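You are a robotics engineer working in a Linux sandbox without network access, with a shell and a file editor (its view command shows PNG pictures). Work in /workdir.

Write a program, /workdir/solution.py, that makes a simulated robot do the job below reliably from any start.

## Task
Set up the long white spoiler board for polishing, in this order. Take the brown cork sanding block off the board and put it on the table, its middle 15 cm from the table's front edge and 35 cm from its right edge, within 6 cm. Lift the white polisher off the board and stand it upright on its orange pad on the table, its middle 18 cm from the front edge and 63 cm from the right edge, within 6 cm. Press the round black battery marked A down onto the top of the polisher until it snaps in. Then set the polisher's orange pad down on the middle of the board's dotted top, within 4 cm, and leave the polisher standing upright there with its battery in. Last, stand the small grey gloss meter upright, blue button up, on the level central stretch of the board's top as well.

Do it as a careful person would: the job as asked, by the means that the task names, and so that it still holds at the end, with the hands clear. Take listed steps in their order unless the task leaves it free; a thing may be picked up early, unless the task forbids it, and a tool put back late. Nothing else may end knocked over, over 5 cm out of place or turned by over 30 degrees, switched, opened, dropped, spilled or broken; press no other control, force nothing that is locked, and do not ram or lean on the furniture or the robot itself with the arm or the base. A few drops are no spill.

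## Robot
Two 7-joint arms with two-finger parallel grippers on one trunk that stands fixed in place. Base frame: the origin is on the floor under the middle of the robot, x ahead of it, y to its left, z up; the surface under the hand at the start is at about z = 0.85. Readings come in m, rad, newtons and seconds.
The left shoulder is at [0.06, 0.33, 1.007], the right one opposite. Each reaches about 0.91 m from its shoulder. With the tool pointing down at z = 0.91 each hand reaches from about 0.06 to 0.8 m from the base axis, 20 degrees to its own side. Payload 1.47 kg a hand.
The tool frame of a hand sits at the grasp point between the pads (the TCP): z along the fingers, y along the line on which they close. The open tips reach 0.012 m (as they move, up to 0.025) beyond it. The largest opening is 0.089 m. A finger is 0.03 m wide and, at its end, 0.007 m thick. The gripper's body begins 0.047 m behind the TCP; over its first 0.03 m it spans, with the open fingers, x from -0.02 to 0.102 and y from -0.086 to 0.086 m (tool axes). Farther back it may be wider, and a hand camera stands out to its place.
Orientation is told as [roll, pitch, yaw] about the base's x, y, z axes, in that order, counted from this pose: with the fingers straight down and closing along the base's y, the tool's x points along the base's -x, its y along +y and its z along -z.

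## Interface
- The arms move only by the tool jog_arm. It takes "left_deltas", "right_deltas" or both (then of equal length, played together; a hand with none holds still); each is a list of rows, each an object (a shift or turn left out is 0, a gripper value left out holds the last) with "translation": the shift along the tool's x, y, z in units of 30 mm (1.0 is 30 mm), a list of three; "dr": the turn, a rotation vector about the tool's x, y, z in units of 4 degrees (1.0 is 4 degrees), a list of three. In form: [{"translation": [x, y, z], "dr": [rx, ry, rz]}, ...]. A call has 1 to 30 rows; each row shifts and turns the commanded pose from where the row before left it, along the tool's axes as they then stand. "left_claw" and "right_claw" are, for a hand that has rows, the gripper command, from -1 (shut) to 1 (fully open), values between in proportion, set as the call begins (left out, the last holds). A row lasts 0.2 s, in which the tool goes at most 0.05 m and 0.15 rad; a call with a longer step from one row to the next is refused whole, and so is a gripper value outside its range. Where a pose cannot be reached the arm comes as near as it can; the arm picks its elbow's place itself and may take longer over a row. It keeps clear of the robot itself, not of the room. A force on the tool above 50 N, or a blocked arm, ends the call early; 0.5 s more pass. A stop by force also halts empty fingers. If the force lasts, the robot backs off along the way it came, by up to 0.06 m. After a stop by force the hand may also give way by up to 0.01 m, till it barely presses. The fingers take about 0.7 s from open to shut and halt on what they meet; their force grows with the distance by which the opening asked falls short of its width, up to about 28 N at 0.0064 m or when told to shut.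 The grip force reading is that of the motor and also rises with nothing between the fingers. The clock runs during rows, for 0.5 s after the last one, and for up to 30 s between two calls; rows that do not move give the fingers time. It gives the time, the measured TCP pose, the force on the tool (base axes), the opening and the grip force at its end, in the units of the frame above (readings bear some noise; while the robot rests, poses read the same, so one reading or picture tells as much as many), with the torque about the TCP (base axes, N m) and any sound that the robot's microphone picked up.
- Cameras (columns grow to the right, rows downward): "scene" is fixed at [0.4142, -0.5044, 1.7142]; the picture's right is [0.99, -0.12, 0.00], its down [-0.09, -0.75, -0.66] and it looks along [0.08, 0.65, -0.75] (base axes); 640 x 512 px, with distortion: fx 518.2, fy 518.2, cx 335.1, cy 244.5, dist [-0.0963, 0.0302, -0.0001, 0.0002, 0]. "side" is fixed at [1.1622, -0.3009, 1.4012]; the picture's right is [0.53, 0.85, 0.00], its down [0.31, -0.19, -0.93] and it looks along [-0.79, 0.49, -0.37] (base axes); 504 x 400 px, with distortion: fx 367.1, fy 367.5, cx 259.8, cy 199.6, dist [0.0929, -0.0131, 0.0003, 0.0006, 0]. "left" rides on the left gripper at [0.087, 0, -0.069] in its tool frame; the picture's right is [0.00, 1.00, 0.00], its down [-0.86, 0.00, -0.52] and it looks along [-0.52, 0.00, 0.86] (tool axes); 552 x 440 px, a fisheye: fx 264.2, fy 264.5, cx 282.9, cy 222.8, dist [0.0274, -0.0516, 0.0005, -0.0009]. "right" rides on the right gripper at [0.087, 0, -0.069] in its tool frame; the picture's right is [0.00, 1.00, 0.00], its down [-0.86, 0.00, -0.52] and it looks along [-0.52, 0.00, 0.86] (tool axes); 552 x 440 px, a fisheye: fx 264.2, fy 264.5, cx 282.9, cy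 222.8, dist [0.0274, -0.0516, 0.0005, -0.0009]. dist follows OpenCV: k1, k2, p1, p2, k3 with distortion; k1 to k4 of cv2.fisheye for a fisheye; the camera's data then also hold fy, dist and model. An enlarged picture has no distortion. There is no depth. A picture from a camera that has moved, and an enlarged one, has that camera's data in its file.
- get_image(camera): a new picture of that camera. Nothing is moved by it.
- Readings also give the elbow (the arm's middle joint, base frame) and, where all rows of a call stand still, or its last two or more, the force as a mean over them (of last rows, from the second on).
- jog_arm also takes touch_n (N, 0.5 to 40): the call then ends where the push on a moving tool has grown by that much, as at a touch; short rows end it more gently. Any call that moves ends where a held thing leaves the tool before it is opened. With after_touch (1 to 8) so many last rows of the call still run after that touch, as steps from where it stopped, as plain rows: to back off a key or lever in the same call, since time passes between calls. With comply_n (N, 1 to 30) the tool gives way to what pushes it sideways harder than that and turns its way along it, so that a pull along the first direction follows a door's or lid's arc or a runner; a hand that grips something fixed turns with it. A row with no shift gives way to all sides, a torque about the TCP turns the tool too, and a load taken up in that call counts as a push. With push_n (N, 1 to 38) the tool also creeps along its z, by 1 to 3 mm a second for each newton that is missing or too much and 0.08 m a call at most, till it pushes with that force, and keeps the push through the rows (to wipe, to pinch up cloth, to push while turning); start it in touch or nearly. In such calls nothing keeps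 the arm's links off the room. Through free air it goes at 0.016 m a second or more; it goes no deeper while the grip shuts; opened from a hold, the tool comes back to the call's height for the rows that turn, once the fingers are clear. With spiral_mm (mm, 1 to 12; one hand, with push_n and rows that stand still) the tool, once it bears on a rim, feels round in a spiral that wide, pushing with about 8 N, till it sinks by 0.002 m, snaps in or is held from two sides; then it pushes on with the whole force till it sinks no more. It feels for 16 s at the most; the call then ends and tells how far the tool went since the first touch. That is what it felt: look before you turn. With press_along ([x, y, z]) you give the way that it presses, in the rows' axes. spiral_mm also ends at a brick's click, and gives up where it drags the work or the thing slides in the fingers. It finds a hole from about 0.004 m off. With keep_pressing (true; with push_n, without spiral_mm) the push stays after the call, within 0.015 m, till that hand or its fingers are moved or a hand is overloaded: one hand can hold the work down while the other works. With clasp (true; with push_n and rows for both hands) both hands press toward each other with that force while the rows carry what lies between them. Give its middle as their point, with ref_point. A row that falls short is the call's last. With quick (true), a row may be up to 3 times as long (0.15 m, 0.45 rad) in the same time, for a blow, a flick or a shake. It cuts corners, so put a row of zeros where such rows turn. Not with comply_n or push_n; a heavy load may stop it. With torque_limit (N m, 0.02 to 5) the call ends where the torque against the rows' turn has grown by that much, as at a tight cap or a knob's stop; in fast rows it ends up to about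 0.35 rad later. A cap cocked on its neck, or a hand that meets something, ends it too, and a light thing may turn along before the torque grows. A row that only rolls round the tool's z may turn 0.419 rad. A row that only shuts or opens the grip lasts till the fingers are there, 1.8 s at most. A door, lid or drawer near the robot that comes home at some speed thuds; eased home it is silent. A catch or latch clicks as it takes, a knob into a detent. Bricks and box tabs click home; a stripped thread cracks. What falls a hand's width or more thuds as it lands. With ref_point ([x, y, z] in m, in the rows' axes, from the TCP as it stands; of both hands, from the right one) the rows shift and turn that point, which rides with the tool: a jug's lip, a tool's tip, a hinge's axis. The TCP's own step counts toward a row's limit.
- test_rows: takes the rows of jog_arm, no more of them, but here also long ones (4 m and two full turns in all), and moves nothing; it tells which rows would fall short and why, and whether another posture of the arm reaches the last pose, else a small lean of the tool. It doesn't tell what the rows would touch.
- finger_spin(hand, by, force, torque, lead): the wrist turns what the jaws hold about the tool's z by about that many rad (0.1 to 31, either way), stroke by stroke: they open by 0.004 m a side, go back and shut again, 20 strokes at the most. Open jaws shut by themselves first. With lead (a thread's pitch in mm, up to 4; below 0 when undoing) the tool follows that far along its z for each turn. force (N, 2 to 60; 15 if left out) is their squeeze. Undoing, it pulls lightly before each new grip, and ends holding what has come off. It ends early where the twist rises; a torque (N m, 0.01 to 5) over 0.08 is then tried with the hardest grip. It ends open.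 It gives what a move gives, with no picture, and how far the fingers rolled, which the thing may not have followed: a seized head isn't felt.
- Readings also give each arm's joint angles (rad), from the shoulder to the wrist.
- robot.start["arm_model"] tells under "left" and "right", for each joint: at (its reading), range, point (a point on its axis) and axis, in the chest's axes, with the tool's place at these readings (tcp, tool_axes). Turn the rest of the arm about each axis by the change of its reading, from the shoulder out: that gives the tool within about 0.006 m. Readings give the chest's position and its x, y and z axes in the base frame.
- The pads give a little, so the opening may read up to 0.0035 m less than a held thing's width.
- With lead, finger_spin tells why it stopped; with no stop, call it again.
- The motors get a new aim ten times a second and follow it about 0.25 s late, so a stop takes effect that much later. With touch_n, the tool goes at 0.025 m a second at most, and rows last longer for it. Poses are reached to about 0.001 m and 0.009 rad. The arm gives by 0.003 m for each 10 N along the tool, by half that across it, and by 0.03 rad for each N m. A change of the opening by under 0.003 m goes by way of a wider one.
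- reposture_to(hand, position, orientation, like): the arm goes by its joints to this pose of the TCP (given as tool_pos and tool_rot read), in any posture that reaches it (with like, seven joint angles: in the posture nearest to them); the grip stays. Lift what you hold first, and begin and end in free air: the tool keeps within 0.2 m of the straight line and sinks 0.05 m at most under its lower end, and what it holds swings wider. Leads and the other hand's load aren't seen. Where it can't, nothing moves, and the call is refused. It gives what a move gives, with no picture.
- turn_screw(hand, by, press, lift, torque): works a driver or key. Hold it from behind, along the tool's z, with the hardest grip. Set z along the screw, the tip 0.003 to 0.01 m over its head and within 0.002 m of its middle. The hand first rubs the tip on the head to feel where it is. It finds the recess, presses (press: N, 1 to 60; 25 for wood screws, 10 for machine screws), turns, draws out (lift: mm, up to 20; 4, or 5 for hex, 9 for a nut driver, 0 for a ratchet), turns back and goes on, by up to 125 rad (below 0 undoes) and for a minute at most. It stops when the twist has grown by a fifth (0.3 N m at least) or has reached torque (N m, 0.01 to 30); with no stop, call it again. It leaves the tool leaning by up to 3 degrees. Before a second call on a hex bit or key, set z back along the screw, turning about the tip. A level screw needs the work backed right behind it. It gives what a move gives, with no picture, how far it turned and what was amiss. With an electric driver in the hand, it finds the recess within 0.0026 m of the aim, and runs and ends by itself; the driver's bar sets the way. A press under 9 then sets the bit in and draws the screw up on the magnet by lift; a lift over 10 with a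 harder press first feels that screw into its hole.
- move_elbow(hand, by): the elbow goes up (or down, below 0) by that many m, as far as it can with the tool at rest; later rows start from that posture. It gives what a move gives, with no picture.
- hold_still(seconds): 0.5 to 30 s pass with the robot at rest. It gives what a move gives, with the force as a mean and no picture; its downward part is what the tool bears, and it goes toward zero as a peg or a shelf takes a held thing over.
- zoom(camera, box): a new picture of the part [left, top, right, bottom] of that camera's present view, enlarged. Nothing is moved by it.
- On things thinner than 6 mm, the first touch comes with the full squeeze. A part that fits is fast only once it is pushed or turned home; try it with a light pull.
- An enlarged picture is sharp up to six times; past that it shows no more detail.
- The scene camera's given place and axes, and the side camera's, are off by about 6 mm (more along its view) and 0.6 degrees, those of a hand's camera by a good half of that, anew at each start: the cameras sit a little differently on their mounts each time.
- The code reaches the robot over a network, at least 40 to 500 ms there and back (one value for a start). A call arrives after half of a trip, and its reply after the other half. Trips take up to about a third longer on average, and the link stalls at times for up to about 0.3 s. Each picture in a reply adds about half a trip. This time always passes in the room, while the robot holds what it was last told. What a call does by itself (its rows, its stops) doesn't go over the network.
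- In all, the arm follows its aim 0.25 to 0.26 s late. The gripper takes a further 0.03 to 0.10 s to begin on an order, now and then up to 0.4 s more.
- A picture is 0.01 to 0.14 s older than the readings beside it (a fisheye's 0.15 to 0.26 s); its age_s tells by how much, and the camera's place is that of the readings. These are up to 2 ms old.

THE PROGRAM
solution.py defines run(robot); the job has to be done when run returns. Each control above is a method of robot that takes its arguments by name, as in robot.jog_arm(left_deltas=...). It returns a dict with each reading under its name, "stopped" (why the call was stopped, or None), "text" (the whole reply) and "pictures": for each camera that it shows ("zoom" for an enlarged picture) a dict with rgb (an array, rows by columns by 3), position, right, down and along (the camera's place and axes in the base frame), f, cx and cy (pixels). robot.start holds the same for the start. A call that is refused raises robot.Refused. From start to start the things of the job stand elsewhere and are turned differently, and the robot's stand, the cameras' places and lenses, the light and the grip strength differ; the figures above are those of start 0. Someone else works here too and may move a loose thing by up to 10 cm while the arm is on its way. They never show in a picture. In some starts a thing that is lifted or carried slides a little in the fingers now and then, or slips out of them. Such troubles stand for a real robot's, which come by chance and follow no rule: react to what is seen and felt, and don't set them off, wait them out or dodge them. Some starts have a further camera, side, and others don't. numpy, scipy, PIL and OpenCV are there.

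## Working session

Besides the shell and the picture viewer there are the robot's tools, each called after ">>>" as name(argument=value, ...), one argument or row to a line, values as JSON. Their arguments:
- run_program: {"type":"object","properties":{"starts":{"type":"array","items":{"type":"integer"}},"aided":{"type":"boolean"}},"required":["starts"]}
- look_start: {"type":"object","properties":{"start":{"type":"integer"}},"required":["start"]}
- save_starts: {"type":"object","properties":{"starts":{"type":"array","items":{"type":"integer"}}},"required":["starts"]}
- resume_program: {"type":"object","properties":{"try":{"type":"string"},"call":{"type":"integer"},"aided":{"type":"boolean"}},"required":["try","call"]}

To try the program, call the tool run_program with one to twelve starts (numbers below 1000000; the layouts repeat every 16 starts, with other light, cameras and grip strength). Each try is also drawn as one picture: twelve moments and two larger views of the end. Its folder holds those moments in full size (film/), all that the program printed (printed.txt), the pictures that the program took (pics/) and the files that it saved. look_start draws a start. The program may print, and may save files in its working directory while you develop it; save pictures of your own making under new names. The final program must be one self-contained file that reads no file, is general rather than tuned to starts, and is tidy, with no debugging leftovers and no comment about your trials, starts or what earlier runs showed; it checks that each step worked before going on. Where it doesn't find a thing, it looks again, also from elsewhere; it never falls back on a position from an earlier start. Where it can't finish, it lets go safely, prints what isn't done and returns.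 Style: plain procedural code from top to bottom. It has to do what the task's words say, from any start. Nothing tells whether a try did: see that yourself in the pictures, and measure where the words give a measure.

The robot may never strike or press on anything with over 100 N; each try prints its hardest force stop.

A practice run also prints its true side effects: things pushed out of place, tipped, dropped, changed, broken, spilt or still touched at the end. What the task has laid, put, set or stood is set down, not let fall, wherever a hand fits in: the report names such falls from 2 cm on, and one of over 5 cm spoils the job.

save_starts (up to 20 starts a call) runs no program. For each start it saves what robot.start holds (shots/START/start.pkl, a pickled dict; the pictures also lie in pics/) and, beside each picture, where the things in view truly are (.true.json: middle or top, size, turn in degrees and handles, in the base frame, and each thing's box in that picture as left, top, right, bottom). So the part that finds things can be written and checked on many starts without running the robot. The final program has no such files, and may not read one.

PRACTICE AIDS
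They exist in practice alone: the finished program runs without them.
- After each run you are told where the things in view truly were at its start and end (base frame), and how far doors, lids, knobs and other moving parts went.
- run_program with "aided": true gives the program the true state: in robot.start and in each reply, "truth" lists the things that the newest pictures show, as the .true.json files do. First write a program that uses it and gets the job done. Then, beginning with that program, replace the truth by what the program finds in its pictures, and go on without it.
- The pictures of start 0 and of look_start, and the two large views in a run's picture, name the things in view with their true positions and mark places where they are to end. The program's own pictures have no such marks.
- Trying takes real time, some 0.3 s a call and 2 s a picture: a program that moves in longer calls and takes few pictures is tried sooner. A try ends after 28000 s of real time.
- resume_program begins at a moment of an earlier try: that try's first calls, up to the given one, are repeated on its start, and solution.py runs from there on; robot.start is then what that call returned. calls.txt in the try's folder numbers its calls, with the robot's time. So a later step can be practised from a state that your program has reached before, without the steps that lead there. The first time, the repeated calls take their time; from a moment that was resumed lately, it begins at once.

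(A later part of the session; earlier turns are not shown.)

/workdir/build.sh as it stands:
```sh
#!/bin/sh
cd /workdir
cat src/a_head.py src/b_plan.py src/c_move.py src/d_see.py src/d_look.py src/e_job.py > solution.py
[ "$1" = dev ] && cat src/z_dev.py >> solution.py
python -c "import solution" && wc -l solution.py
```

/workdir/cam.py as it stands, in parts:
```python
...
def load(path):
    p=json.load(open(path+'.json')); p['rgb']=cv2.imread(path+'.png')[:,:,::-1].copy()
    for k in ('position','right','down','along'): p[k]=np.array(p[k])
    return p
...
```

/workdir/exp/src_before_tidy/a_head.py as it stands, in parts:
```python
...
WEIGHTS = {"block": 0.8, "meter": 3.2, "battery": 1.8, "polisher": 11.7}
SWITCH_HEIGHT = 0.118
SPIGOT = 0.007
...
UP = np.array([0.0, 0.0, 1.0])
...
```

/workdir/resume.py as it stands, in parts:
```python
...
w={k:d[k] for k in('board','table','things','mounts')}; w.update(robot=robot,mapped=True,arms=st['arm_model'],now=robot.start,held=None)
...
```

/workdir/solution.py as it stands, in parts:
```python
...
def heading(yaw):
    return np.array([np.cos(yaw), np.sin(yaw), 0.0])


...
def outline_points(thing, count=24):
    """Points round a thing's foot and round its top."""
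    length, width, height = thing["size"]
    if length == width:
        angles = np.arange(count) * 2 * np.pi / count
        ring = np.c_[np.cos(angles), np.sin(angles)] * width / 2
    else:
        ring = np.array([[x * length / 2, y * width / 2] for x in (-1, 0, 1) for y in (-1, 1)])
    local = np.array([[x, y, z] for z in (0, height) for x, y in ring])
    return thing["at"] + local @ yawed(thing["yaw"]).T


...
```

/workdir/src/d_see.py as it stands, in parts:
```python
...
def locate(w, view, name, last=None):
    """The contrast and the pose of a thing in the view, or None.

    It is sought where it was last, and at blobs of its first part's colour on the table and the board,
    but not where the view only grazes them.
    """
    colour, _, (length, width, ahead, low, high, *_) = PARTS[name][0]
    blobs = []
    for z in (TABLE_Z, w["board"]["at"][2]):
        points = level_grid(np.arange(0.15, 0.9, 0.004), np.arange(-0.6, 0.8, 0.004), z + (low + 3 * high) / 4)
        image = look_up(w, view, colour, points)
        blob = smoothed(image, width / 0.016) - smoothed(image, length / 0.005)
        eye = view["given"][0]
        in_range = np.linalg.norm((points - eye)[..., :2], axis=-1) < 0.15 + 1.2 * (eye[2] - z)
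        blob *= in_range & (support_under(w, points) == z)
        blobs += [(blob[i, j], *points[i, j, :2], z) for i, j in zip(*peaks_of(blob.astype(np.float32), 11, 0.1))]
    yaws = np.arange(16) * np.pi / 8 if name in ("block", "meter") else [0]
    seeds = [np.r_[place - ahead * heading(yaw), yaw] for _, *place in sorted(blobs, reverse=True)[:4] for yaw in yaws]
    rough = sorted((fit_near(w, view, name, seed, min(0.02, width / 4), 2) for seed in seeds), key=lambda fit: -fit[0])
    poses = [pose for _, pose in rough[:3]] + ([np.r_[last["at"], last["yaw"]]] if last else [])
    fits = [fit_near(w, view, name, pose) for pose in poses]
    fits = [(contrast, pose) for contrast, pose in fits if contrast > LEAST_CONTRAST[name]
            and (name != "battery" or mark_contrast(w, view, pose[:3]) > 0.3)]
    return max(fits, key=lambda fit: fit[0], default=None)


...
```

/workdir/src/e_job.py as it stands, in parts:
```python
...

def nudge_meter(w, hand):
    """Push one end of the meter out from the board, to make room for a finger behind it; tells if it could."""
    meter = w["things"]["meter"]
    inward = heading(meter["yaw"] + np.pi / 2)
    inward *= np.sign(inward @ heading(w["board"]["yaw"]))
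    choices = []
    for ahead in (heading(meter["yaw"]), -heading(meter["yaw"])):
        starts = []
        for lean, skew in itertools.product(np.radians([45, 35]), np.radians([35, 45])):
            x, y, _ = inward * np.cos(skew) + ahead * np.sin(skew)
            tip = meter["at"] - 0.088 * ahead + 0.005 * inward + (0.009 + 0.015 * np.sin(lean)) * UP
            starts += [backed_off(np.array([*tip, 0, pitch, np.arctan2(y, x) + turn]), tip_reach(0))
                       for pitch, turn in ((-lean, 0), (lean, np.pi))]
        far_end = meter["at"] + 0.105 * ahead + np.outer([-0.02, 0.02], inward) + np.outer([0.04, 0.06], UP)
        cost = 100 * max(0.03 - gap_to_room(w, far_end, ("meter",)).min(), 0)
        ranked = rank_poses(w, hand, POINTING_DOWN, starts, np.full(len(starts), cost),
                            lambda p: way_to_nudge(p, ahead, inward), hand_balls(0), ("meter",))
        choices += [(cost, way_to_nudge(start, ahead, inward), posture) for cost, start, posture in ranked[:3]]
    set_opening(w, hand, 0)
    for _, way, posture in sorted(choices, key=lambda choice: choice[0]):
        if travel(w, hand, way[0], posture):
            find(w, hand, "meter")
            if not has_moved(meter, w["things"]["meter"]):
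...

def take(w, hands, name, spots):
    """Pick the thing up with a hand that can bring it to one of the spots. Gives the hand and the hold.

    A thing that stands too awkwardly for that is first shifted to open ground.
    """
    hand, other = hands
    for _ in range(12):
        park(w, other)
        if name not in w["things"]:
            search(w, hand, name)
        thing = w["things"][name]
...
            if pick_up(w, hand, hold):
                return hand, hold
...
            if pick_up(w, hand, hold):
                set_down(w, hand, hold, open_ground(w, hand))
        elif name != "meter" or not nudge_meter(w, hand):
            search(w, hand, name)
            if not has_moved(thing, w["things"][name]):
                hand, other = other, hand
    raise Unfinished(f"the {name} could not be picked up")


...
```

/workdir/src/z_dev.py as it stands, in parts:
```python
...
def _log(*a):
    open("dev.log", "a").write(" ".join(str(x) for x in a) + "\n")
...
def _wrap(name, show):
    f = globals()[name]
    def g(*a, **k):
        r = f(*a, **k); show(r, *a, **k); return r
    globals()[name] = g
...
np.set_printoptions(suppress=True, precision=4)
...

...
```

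```bash
cd /workdir && python - <<'E'
import json,glob
f=sorted(glob.glob('shots/0/pics/*scene*.true.json'))[0]
d=json.load(open(f)); d=d if isinstance(d,list) else d.get('things',d)
for t in d:
    if 'top' in t['name'] or 'strip' in t['name'] or 'meter' in t['name']: print({k:v for k,v in t.items() if k!='box'})
p='src/e_job.py'; s=open(p).read()
a=s.index('def nudge_meter'); b=s.index('def take(')
blk=s[a:b]
blk=blk.replace('def nudge_meter(w, hand):','def nudge(w, hand, name):').replace('Push one end of the meter out','Push one end of a long thing out')
blk=blk.replace('("meter",)','(name,)').replace('"meter"','name').replace('meter','thing')
blk=blk.replace('''    inward = heading(thing["yaw"] + np.pi / 2)
''','''    length, width, height = thing["size"]
    inward = heading(thing["yaw"] + np.pi / 2)
''').replace('thing["at"] - 0.088 * ahead + 0.005 * inward + (0.009 + 0.015 * np.sin(lean)) * UP','behind + (0.009 + 0.015 * np.sin(lean)) * UP')
blk=blk.replace('''        starts = []
''','''        behind = thing["at"] - (length / 2 + 0.03) * ahead + 0.005 * inward
        starts = []
''')
blk=blk.replace('thing["at"] + 0.105 * ahead + np.outer([-0.02, 0.02], inward) + np.outer([0.04, 0.06], UP)','thing["at"] + (length / 2 + 0.047) * ahead + np.outer([-width, width], inward) / 2 + height * UP')
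s=s[:a]+blk+s[b:]
s=s.replace('elif name != "meter" or not nudge_meter(w, hand):','elif name not in LONG_THINGS or not nudge(w, hand, name):')
open(p,'w').write(s)
p='src/a_head.py'; s=open(p).read()
s=s.replace('SWITCH_HEIGHT =','LONG_THINGS = ("block", "meter")\nSWITCH_HEIGHT =',1); open(p,'w').write(s)
for p in('src/d_see.py','src/d_look.py'):
    s=open(p).read(); s=s.replace('in ("block", "meter")','in LONG_THINGS'); open(p,'w').write(s)
p='src/z_dev.py'; s=open(p).read()
s=s.replace('''_wrap("nudge_meter", lambda r, w, hand: _log("NUDGE", r, w["things"]["meter"]["at"], round(np.degrees(w["things"]["meter"]["yaw"]))))''','''_wrap("nudge", lambda r, w, hand, name: _log("NUDGE", name, r, w["things"][name]["at"], round(np.degrees(w["things"][name]["yaw"]))))''')
open(p,'w').write(s)
E
./build.sh; awk 'length>120' solution.py; sed -n '/^# -* choosing grasps/,$p' solution.py
```

```text
{'name': 'front table strip', 'top': [0.39, 0.43, 0.85], 'size': [1.88, 0.24], 'yaw': -90.0}
{'name': 'spoiler top', 'top': [0.705, 0.19, 0.96], 'size': [0.52, 0.124], 'yaw': -90.0}
{'name': 'gloss meter', 'centre': [0.465, -0.032, 0.883], 'size': [0.116, 0.038, 0.066], 'yaw': -18.0, 'tilt': 0, 'foot_top_z': [0.85, 0.916]}
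1224 solution.py
# ---------------------------------------------------------------- choosing grasps

def grasps_for(name, thing, rough):
    """Grasp poses, their costs, and the opening to come with. Rough ones only serve to shift the thing."""
    width = GRIP_WIDTHS[name]
    if name == "polisher":
        turns = np.radians(np.arange(-20, 21, 5))
        poses = [[*(thing["at"] + SWITCH_HEIGHT * UP - 0.002 * heading(yaw)), 0, np.radians(-75), yaw]
                 for yaw in thing["yaw"] + turns]
        return poses, 2 * np.abs(turns), FULL_OPENING
    yaws = thing["yaw"] + np.radians(range(0, 360, 30 if name == "battery" else 180))
    if name == "battery" and not rough:
        place = thing["at"] + (SPIGOT + 0.003 + tip_reach(width)) * UP
        return [[*place, 0, 0, yaw] for yaw in yaws], np.zeros(len(yaws)), FULL_OPENING
    alongs = [0] if name == "battery" else np.linspace(-1, 1, 5) * (0.036 if rough else 0.02)
    opening, tips = (0.052, (0.022, 0.033, 0.044)) if name == "meter" else (FULL_OPENING, (0.006,))
    # Far off, the hand may have to meet the block askew or rolled; the closing jaws then square it up.
    skews, rolls = np.radians([(0, -20, 20), (0, -10, 10)] if name == "block" else [(0,), (0,)])
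    pitches = np.radians([0, -15, 15, -30, 30, -42, 42])
    poses, costs = [], []
    for yaw, skew, roll, pitch, along, tip in itertools.product(yaws, skews, rolls, pitches, alongs, tips):
        height = tip + tip_reach(width) * np.cos(pitch) + 0.015 * abs(np.sin(pitch)) + width / 2 * abs(np.sin(roll))
        place = thing["at"] + height * UP + along * heading(yaw) + 0.01 * np.sin(pitch) * heading(yaw + skew)
        poses.append([*place, roll, pitch, yaw + skew])
        costs.append(0.8 * abs(pitch) + 2 * abs(skew) + 14 * abs(roll) + 40 * abs(along) + 45 * (tip - tips[0]))
    return poses, costs, opening


def way_to_grasp(name, grasp):
    """The waypoints from in front of a thing to the grasp."""
    if name == "polisher":
        return [shifted(backed_off(grasp, 0.075), 0.01 * UP), shifted(backed_off(grasp, 0.05), 0.007 * UP), grasp]
    return [shifted(backed_off(grasp, 0.04), 0.045 * UP), backed_off(grasp, 0.03), grasp]


def way_up(w, thing, grasp):
    """The waypoints of a lift. A thing close before the board is first drawn out from under the lip."""
    local = local_to(w["board"], outline_points(thing))
    under = (local[:, 0] - board_lip(local[:, 1])).max() + 0.025 if local[:, 2].min() < -0.05 else 0
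    out = -max(under, 0) * heading(w["board"]["yaw"])
    return [shifted(grasp, 0.003 * UP), shifted(grasp, 0.005 * UP + out), shifted(grasp, HOVER * UP + out)]


def way_to_release(name, release, into_cup):
    """The waypoints of setting a thing down: from above, down, and away without it.

    The way into the polisher's cup begins to one side, from where the camera looks past the battery.
    """
    above = shifted(release, HOVER * UP)
    aside = [shifted(above, -0.065 * axes_of(release)[..., 0])] if into_cup else []
    return [*aside, above, *way_to_grasp(name, release)[::-1]]


def moved_with(pose, thing, spot):
    """Where a pose of the hand goes when the thing goes to the spot."""
    turn = spot["yaw"] - thing["yaw"]
    return np.array([*(spot["at"] + yawed(turn) @ (pose[:3] - thing["at"])), *pose[3:5], pose[5] + turn])


def spots_round(frame, middle, radius, yaws):
    """Spots within a radius of a middle that is given in the table's or the board's frame."""
    offsets = [np.zeros(3)] + [r * heading(a) for r in (radius / 2, radius) for a in np.arange(8) * np.pi / 4]
    return [{"at": point_in(frame, *middle) + offset, "yaw": frame["yaw"] + yaw, "cost": 40 * np.linalg.norm(offset)}
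            for offset in offsets for yaw in np.radians(yaws)]


def open_ground(w, hand):
    return spots_round(w["table"], (0.2, 0.67 + 0.15 * SIDE[hand]), 0.08, range(0, 360, 45))


def spots_in_cup(w):
    at = w["things"]["polisher"]["at"] + (SIZES["polisher"][2] - SPIGOT) * UP
    return [{"at": at, "yaw": yaw, "cost": 0} for yaw in np.radians(range(0, 360, 30))]


def is_over_cup(w, name, at):
    return name == "battery" and np.linalg.norm((at - w["things"]["polisher"]["at"])[:2]) < 0.02


def rank_releases(w, hand, hold, joints, spots):
    """Releases at those of the spots that have room for the thing and the hand, best first.

    Each is given as (cost, first waypoint, pose of release, posture on arrival).
    """
    name, thing = hold["name"], hold["thing"]
    into_cup = is_over_cup(w, name, spots[0]["at"])
    without = (name, "polisher") if into_cup else (name,)
    poses, costs = [], []
    for spot in spots:
        points = outline_points({**thing, **spot})
        gaps = [gap_to_thing(other, points).min() for key, other in w["things"].items() if key not in without]
        if min(gaps + [1]) > 0.012:
            poses.append(moved_with(hold["grasp"], thing, spot))
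            costs.append(spot["cost"] + 30 * (0.05 - min(gaps + [0.05])))
    if not poses:
        return []
    ranked = rank_poses(w, hand, joints, poses, costs, lambda p: way_to_release(name, p, into_cup),
                        hand_balls(hold["opening"]), without)
    return [(cost, way_to_release(name, pose, into_cup)[0], pose, posture) for cost, pose, posture in ranked[:6]]


def plan_grasp(w, hand, name, spots, rough):
    """The best hold from which the thing can be carried to one of the spots, or None."""
    thing = w["things"][name]
    poses, costs, opening = grasps_for(name, thing, rough)
    ranked = rank_poses(w, hand, POINTING_AHEAD if name == "polisher" else POINTING_DOWN, poses, costs,
                        lambda p: way_to_grasp(name, p), hand_balls(opening))
    plans, tried = [], set()
    for cost, grasp, posture in ranked:
        kind = tuple(grasp[4:].round(2))
        if kind in tried or sum(plan[0] < cost for plan in plans) >= 3:
            continue
        tried.add(kind)
        hold = {"name": name, "thing": thing, "grasp": grasp, "posture": posture, "opening": opening}
        way = np.stack(way_to_grasp(name, grasp) + way_up(w, thing, grasp))
        trail, margins, _ = simulate(w, hand, posture, way[None], None, steps=3)
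        if margins.min() > 0.1:
            for more, above, _, last in rank_releases(w, hand, hold, trail[0, -1], spots)[:1]:
                plans.append((cost + more, hold, way, trail[0, -1], above, last))
    emptied = {**w, "things": {key: other for key, other in w["things"].items() if key != name}}
    for _, hold, way, lifted, above, last in sorted(plans, key=lambda plan: plan[0])[:6]:
        balls = np.vstack([hand_balls(GRIP_WIDTHS[name]), load_balls(thing, hold["grasp"])])
        if (plan_route(emptied, hand, way[-1], lifted, above, last, balls, level=True) is not None
                and plan_route(w, hand, pose_of(w, hand), joints_of(w, hand), way[0], hold["posture"],
                               hand_balls(opening)) is not None):
            return hold
    return None


# ---------------------------------------------------------------- picking up and setting down

def is_holding(w, hand, name):
    return abs(opening_of(w, hand) - GRIP_WIDTHS[name]) < 0.009 and w["now"][hand + "_gripper_force"] > 5


def has_moved(before, after):
    return np.linalg.norm(after["at"] - before["at"]) > 0.012 or abs(wrap(after["yaw"] - before["yaw"], np.pi)) > 0.15


def stays_put(w, view, name):
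    thing = w["things"][name]
    contrast, pose = fit_near(w, view, name, np.r_[thing["at"], thing["yaw"]])
    return contrast > 0.17 and not has_moved(thing, {"at": pose[:3], "yaw": pose[3]})


def close_in(w, hand, hold):
    """Bring the open fingers round the thing, watching and feeling for it; tells whether they got there.

    The views from very near are poor, so what they doubt is settled by another look from the first waypoint.
    """
    name, planned = hold["name"], hold["thing"]
    for watchful in (True, False):
        find(w, hand, name)
        thing = w["things"][name]
        turn = wrap(thing["yaw"] - planned["yaw"], np.pi)
        way = way_to_grasp(name, moved_with(hold["grasp"], planned, {**thing, "yaw": planned["yaw"] + turn}))
        if has_moved(planned, thing) or np.linalg.norm(pose_of(w, hand)[:3] - way[0][:3]) > 0.03:
            return False
        settle_at(w, hand, way[0])
        for count, pose in enumerate(way[1:], 1):
            slide_to(w, hand, pose, 0.004, touch_n=2.5 if name == "polisher" else 4)
            held_up = np.linalg.norm(pose_of(w, hand)[:3] - pose[:3]) > 0.005
            if held_up or watchful and not stays_put(w, take_view(w, hand), name):
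                for back in way[:count][::-1]:
                    slide_to(w, hand, back, 0.012)
                break
        else:
            if name == "battery":
                settle_at(w, hand, way[-1])
            return True
    return False


def let_go(w, hand, hold):
    """Open the fingers and draw them clear, and note where the thing has been left."""
    pose = pose_of(w, hand)
    turn = pose[5] - hold["grasp"][5]
    at = pose[:3] - yawed(turn) @ (hold["grasp"][:3] - hold["thing"]["at"])
    at[2] = np.fmax(support_under(w, at), TABLE_Z)
    if is_over_cup(w, hold["name"], at):
        at = spots_in_cup(w)[0]["at"]
    w["things"][hold["name"]] = {**hold["thing"], "at": at, "yaw": hold["thing"]["yaw"] + turn}
    set_opening(w, hand, hold["opening"])
    w["held"] = None
    for back in way_to_grasp(hold["name"], pose)[1::-1]:
        slide_to(w, hand, back, 0.012)


def is_lost(w, hand, hold):
    """Tells whether the thing has left the fingers. If so, it is found again."""
    if is_holding(w, hand, hold["name"]):
        return False
    print(f"The {hold['name']} is not in the fingers; looking for it again.")
    let_go(w, hand, hold)
    find(w, hand, hold["name"])
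    return True


def pick_up(w, hand, hold):
    """Grip the thing as planned and lift it, unless it has slipped into the cup; tells whether it is in the hand."""
    name = hold["name"]
    set_opening(w, hand, hold["opening"])
    if not travel(w, hand, way_to_grasp(name, hold["grasp"])[0], hold["posture"]) or not close_in(w, hand, hold):
        return False
    hold.update(grasp=pose_of(w, hand), thing=w["things"].pop(name))
    if name == "block":
        hold["thing"]["yaw"] = hold["grasp"][5]
    w["held"] = (hand, hold)
    set_opening(w, hand, 0)
    if is_holding(w, hand, name) and not is_over_cup(w, name, hold["thing"]["at"]):
        rows = rows_through(pose_of(w, hand), np.stack(way_up(w, hold["thing"], hold["grasp"])), 0.005)
        jog(w, hand, rows, touch_n=WEIGHTS[name] + 6)
    return not is_lost(w, hand, hold)


def carry(w, hand, hold, spots):
    """Bring the held thing over one of the spots. Gives the pose to release it at, or None."""
    for _, above, release, posture in rank_releases(w, hand, hold, joints_of(w, hand), spots):
        arrived = travel(w, hand, above, posture, load_balls(hold["thing"], hold["grasp"]))
        if not is_holding(w, hand, hold["name"]):
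            break
        if arrived:
            return release
    return None


def set_down(w, hand, hold, spots):
    """Stand the held thing at one of the spots, or else back where it came from; tells whether it was kept hold of."""
    name = hold["name"]
    for choice in (spots, [{**hold["thing"], "cost": 0}]):
        release = carry(w, hand, hold, choice)
        landed = release is not None and slide_to(w, hand, shifted(release, -0.02 * UP), 0.002,
                                                  touch_n=WEIGHTS[name] + 3)
        if is_lost(w, hand, hold):
            return False
        if landed:
            let_go(w, hand, hold)
            find(w, hand, name)
            return True
    raise Unfinished(f"there is no way to set the {name} down")


def way_to_nudge(start, ahead, inward):
    """The waypoints of a push: down to the start, up to the thing's end, along and outward, and away."""
    end = shifted(start, 0.065 * ahead - 0.035 * inward)
    clear = shifted(end, -0.02 * ahead)
    return [shifted(backed_off(start, 0.07), 0.05 * UP), backed_off(start, 0.05), start, shifted(start, 0.018 * ahead),
            end, backed_off(clear, 0.01), shifted(backed_off(clear, 0.07), 0.05 * UP)]


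def nudge(w, hand, name):
    """Push one end of a long thing out from the board, to make room for a finger behind it; tells if it could."""
    thing = w["things"][name]
    length, width, height = thing["size"]
    inward = heading(thing["yaw"] + np.pi / 2)
    inward *= np.sign(inward @ heading(w["board"]["yaw"]))
    choices = []
    for ahead in (heading(thing["yaw"]), -heading(thing["yaw"])):
        behind = thing["at"] - (length / 2 + 0.03) * ahead + 0.005 * inward
        starts = []
        for lean, skew in itertools.product(np.radians([45, 35]), np.radians([35, 45])):
            x, y, _ = inward * np.cos(skew) + ahead * np.sin(skew)
            tip = behind + (0.009 + 0.015 * np.sin(lean)) * UP
            starts += [backed_off(np.array([*tip, 0, pitch, np.arctan2(y, x) + turn]), tip_reach(0))
                       for pitch, turn in ((-lean, 0), (lean, np.pi))]
        far_end = thing["at"] + (length / 2 + 0.047) * ahead + np.outer([-width, width], inward) / 2 + height * UP
        cost = 100 * max(0.03 - gap_to_room(w, far_end, (name,)).min(), 0)
        ranked = rank_poses(w, hand, POINTING_DOWN, starts, np.full(len(starts), cost),
                            lambda p: way_to_nudge(p, ahead, inward), hand_balls(0), (name,))
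        choices += [(cost, way_to_nudge(start, ahead, inward), posture) for cost, start, posture in ranked[:3]]
    set_opening(w, hand, 0)
    for _, way, posture in sorted(choices, key=lambda choice: choice[0]):
        if travel(w, hand, way[0], posture):
            find(w, hand, name)
            if not has_moved(thing, w["things"][name]):
                for count in range(1, 5):
                    if slide_to(w, hand, way[count], 0.004, touch_n=8):
                        break
                for pose in way[5:] if count == 4 else way[count - 1::-1]:
                    slide_to(w, hand, pose)
                search(w, hand, name)
            return True
    return False


def take(w, hands, name, spots):
    """Pick the thing up with a hand that can bring it to one of the spots. Gives the hand and the hold.

    A thing that stands too awkwardly for that is first shifted to open ground.
    """
    hand, other = hands
    for _ in range(12):
        park(w, other)
        if name not in w["things"]:
            search(w, hand, name)
        thing = w["things"][name]
        if hold := plan_grasp(w, hand, name, spots, rough=False):
            if pick_up(w, hand, hold):
                return hand, hold
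        elif hold := plan_grasp(w, hand, name, open_ground(w, hand), rough=True):
            if pick_up(w, hand, hold):
                set_down(w, hand, hold, open_ground(w, hand))
        elif name not in LONG_THINGS or not nudge(w, hand, name):
            search(w, hand, name)
            if not has_moved(thing, w["things"][name]):
                hand, other = other, hand
    raise Unfinished(f"the {name} could not be picked up")


# ---------------------------------------------------------------- the job

def stands_at(w, name, goal):
    if name not in w["things"]:
        return False
    off = local_to(goal["frame"], w["things"][name]["at"]) - [*goal["middle"], 0]
    return abs(off[2]) < 0.01 and np.linalg.norm(off[:2] / goal["within"]) < 1


def bring(w, hands, name, goal):
    """Move a thing till it has been set down and is seen standing at its goal."""
    for _ in range(6):
        hand, hold = take(w, hands, name, goal["spots"])
        if set_down(w, hand, hold, goal["spots"]) and stands_at(w, name, goal):
            return
    raise Unfinished(f"the {name} does not come to stand at its place")


def line_up(w, hand, hold):
    """Bring the held battery over the cup as it is seen from above. Gives the pose of its seat, or None."""
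    for _ in range(3):
        before = w["things"]["polisher"]
        release = carry(w, hand, hold, spots_in_cup(w))
        if release is None or not notice(w, [take_view(w, hand)], "cup"):
            return None
        if not has_moved(before, w["things"]["polisher"]):
            seat = shifted(release, w["things"]["polisher"]["at"] - before["at"])
            slide_to(w, hand, shifted(seat, HOVER * UP))
            slide_to(w, hand, shifted(seat, 0.025 * UP), 0.006)
            settle_at(w, hand, shifted(seat, 0.025 * UP))
            return seat if is_holding(w, hand, "battery") else None
    return None


def is_fast(w, hand):
    """Pull lightly on the battery, by less than the polisher weighs; tells whether it holds."""
    start = pose_of(w, hand)
    for _ in range(12):
        jog(w, hand, rows_through(start, shifted(start, 0.003 * UP), 0.003) + [{}] * 3)
        if w["now"][hand + "_mean force"][2] < -5:
            return True
        if pose_of(w, hand)[2] > start[2] + 0.014:
            break
    return False


def press_in(w, hand, seat):
    """Lower the battery into the cup and press it home; tells whether it has snapped in."""
    for feeling in ({}, {"spiral_mm": 4}):
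        if not slide_to(w, hand, shifted(seat, -0.01 * UP), 0.001, touch_n=3) or not is_holding(w, hand, "battery"):
            return False
        jog(w, hand, [{}] * 8, push_n=20, **feeling)
        if is_fast(w, hand):
            jog(w, hand, [{}] * 5, push_n=1)
            return True
    return False


def fit_battery(w):
    for _ in range(5):
        hand, hold = take(w, ("left", "right"), "battery", spots_in_cup(w))
        seat = hold["grasp"] if is_over_cup(w, "battery", hold["thing"]["at"]) else line_up(w, hand, hold)
        if seat is not None and press_in(w, hand, seat):
            let_go(w, hand, hold)
            del w["things"]["battery"]
            w["things"]["polisher"]["size"] = np.add(SIZES["polisher"], (SIZES["battery"][2] - SPIGOT) * UP)
            return
        if not is_lost(w, hand, hold):
            if seat is not None:
                slide_to(w, hand, shifted(seat, HOVER * UP), 0.006)
            set_down(w, hand, hold, open_ground(w, hand))
        find(w, hand, "polisher")
    raise Unfinished("the battery does not snap in")


def goal_round(frame, middle, tolerance, radius, yaws):
    return {"frame": frame, "middle": middle, "within": tolerance - 0.01,
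            "spots": spots_round(frame, middle, radius, yaws)}


def meter_goal(w):
    """Lengthwise on the level stretch, clear of the polisher in its middle."""
    spots = [{"at": point_in(w["board"], ahead, side * along), "yaw": w["board"]["yaw"] + np.radians(yaw + flip),
              "cost": 20 * abs(ahead) + 10 * abs(along - 0.16) + (90 - yaw) / 40 + side}
             for ahead, side, along, yaw, flip in itertools.product(
                 (0, -0.012), (-1, 1), (0.14, 0.16, 0.18), (90, 70, 50), (0, 180))]
    return {"frame": w["board"], "middle": (0, 0), "within": (0.055, 0.23), "spots": spots}


def check_all(w, goals):
    """Look the finished work over, and put right what no longer stands at its goal."""
    views = [look_from(w, *lookout) for lookout in LOOKOUTS[:2]]
    for name, (hands, goal) in goals.items():
        if not notice(w, views, name):
            search(w, hands[0], name)
    battery_foot = spots_in_cup(w)[0]["at"]
    if max(mark_contrast(w, view, battery_foot) for view in views) < 0.3:
        raise Unfinished("the battery is not to be seen on the polisher")
    for name, (hands, goal) in goals.items():
        if not stands_at(w, name, goal):
            bring(w, hands, name, goal)


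def give_up(w):
    """Lower whatever is held till it rests, let go of it and draw the arms back."""
    if w["held"]:
        hand, hold = w["held"]
        if is_holding(w, hand, hold["name"]):
            drop = pose_of(w, hand)[2] - hold["grasp"][2] + hold["thing"]["at"][2] - TABLE_Z + 0.01
            slide_to(w, hand, shifted(pose_of(w, hand), -drop * UP), 0.003, touch_n=WEIGHTS[hold["name"]] + 3)
        let_go(w, hand, hold)
    for hand in SIDE:
        park(w, hand)


def run(robot):
    w = {"robot": robot, "now": robot.start, "arms": robot.start["arm_model"], "mapped": False,
         "mounts": {hand: np.zeros(6) for hand in SIDE}, "things": {}, "held": None}
    left_first, right_first = ("left", "right"), ("right", "left")
    to_do = ["block on the table", "polisher on the table", "battery in the polisher",
             "polisher on the board", "meter on the board", "last check"]
    try:
        survey(w)
        block_goal = goal_round(w["table"], (0.15, 0.35), 0.06, 0.035, range(0, 360, 45))
        bring(w, left_first, "block", block_goal)
        to_do.pop(0)
        bring(w, left_first, "polisher", goal_round(w["table"], (0.18, 0.63), 0.06, 0.035, range(-60, 16, 15)))
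        to_do.pop(0)
        fit_battery(w)
        to_do.pop(0)
        polisher_goal = goal_round(w["board"], (0, 0), 0.04, 0.01, range(-45, 31, 15))
        bring(w, left_first, "polisher", polisher_goal)
        to_do.pop(0)
        bring(w, right_first, "meter", meter_goal(w))
        to_do.pop(0)
        check_all(w, {"meter": (right_first, meter_goal(w)), "block": (left_first, block_goal),
                      "polisher": (left_first, polisher_goal)})
        to_do.pop(0)
        for hand in SIDE:
            park(w, hand)
        print("The board is set up for polishing.")
    except (Unfinished, robot.Refused) as trouble:
        print(f"Stopped: {trouble}. Not done: {', '.join(to_do) or 'drawing the arms back'}.")
        try:
            give_up(w)
        except (Unfinished, robot.Refused) as trouble:
            print(f"The arms stay where they are: {trouble}.")
```

```bash
cd /workdir && ./build.sh && wc -l solution.py && python -c "import ast;ast.parse(open('solution.py').read())" && grep -n "open(\|truth\|pickle\|resume" solution.py | head
```

```text
1224 solution.py
1224 solution.py
```

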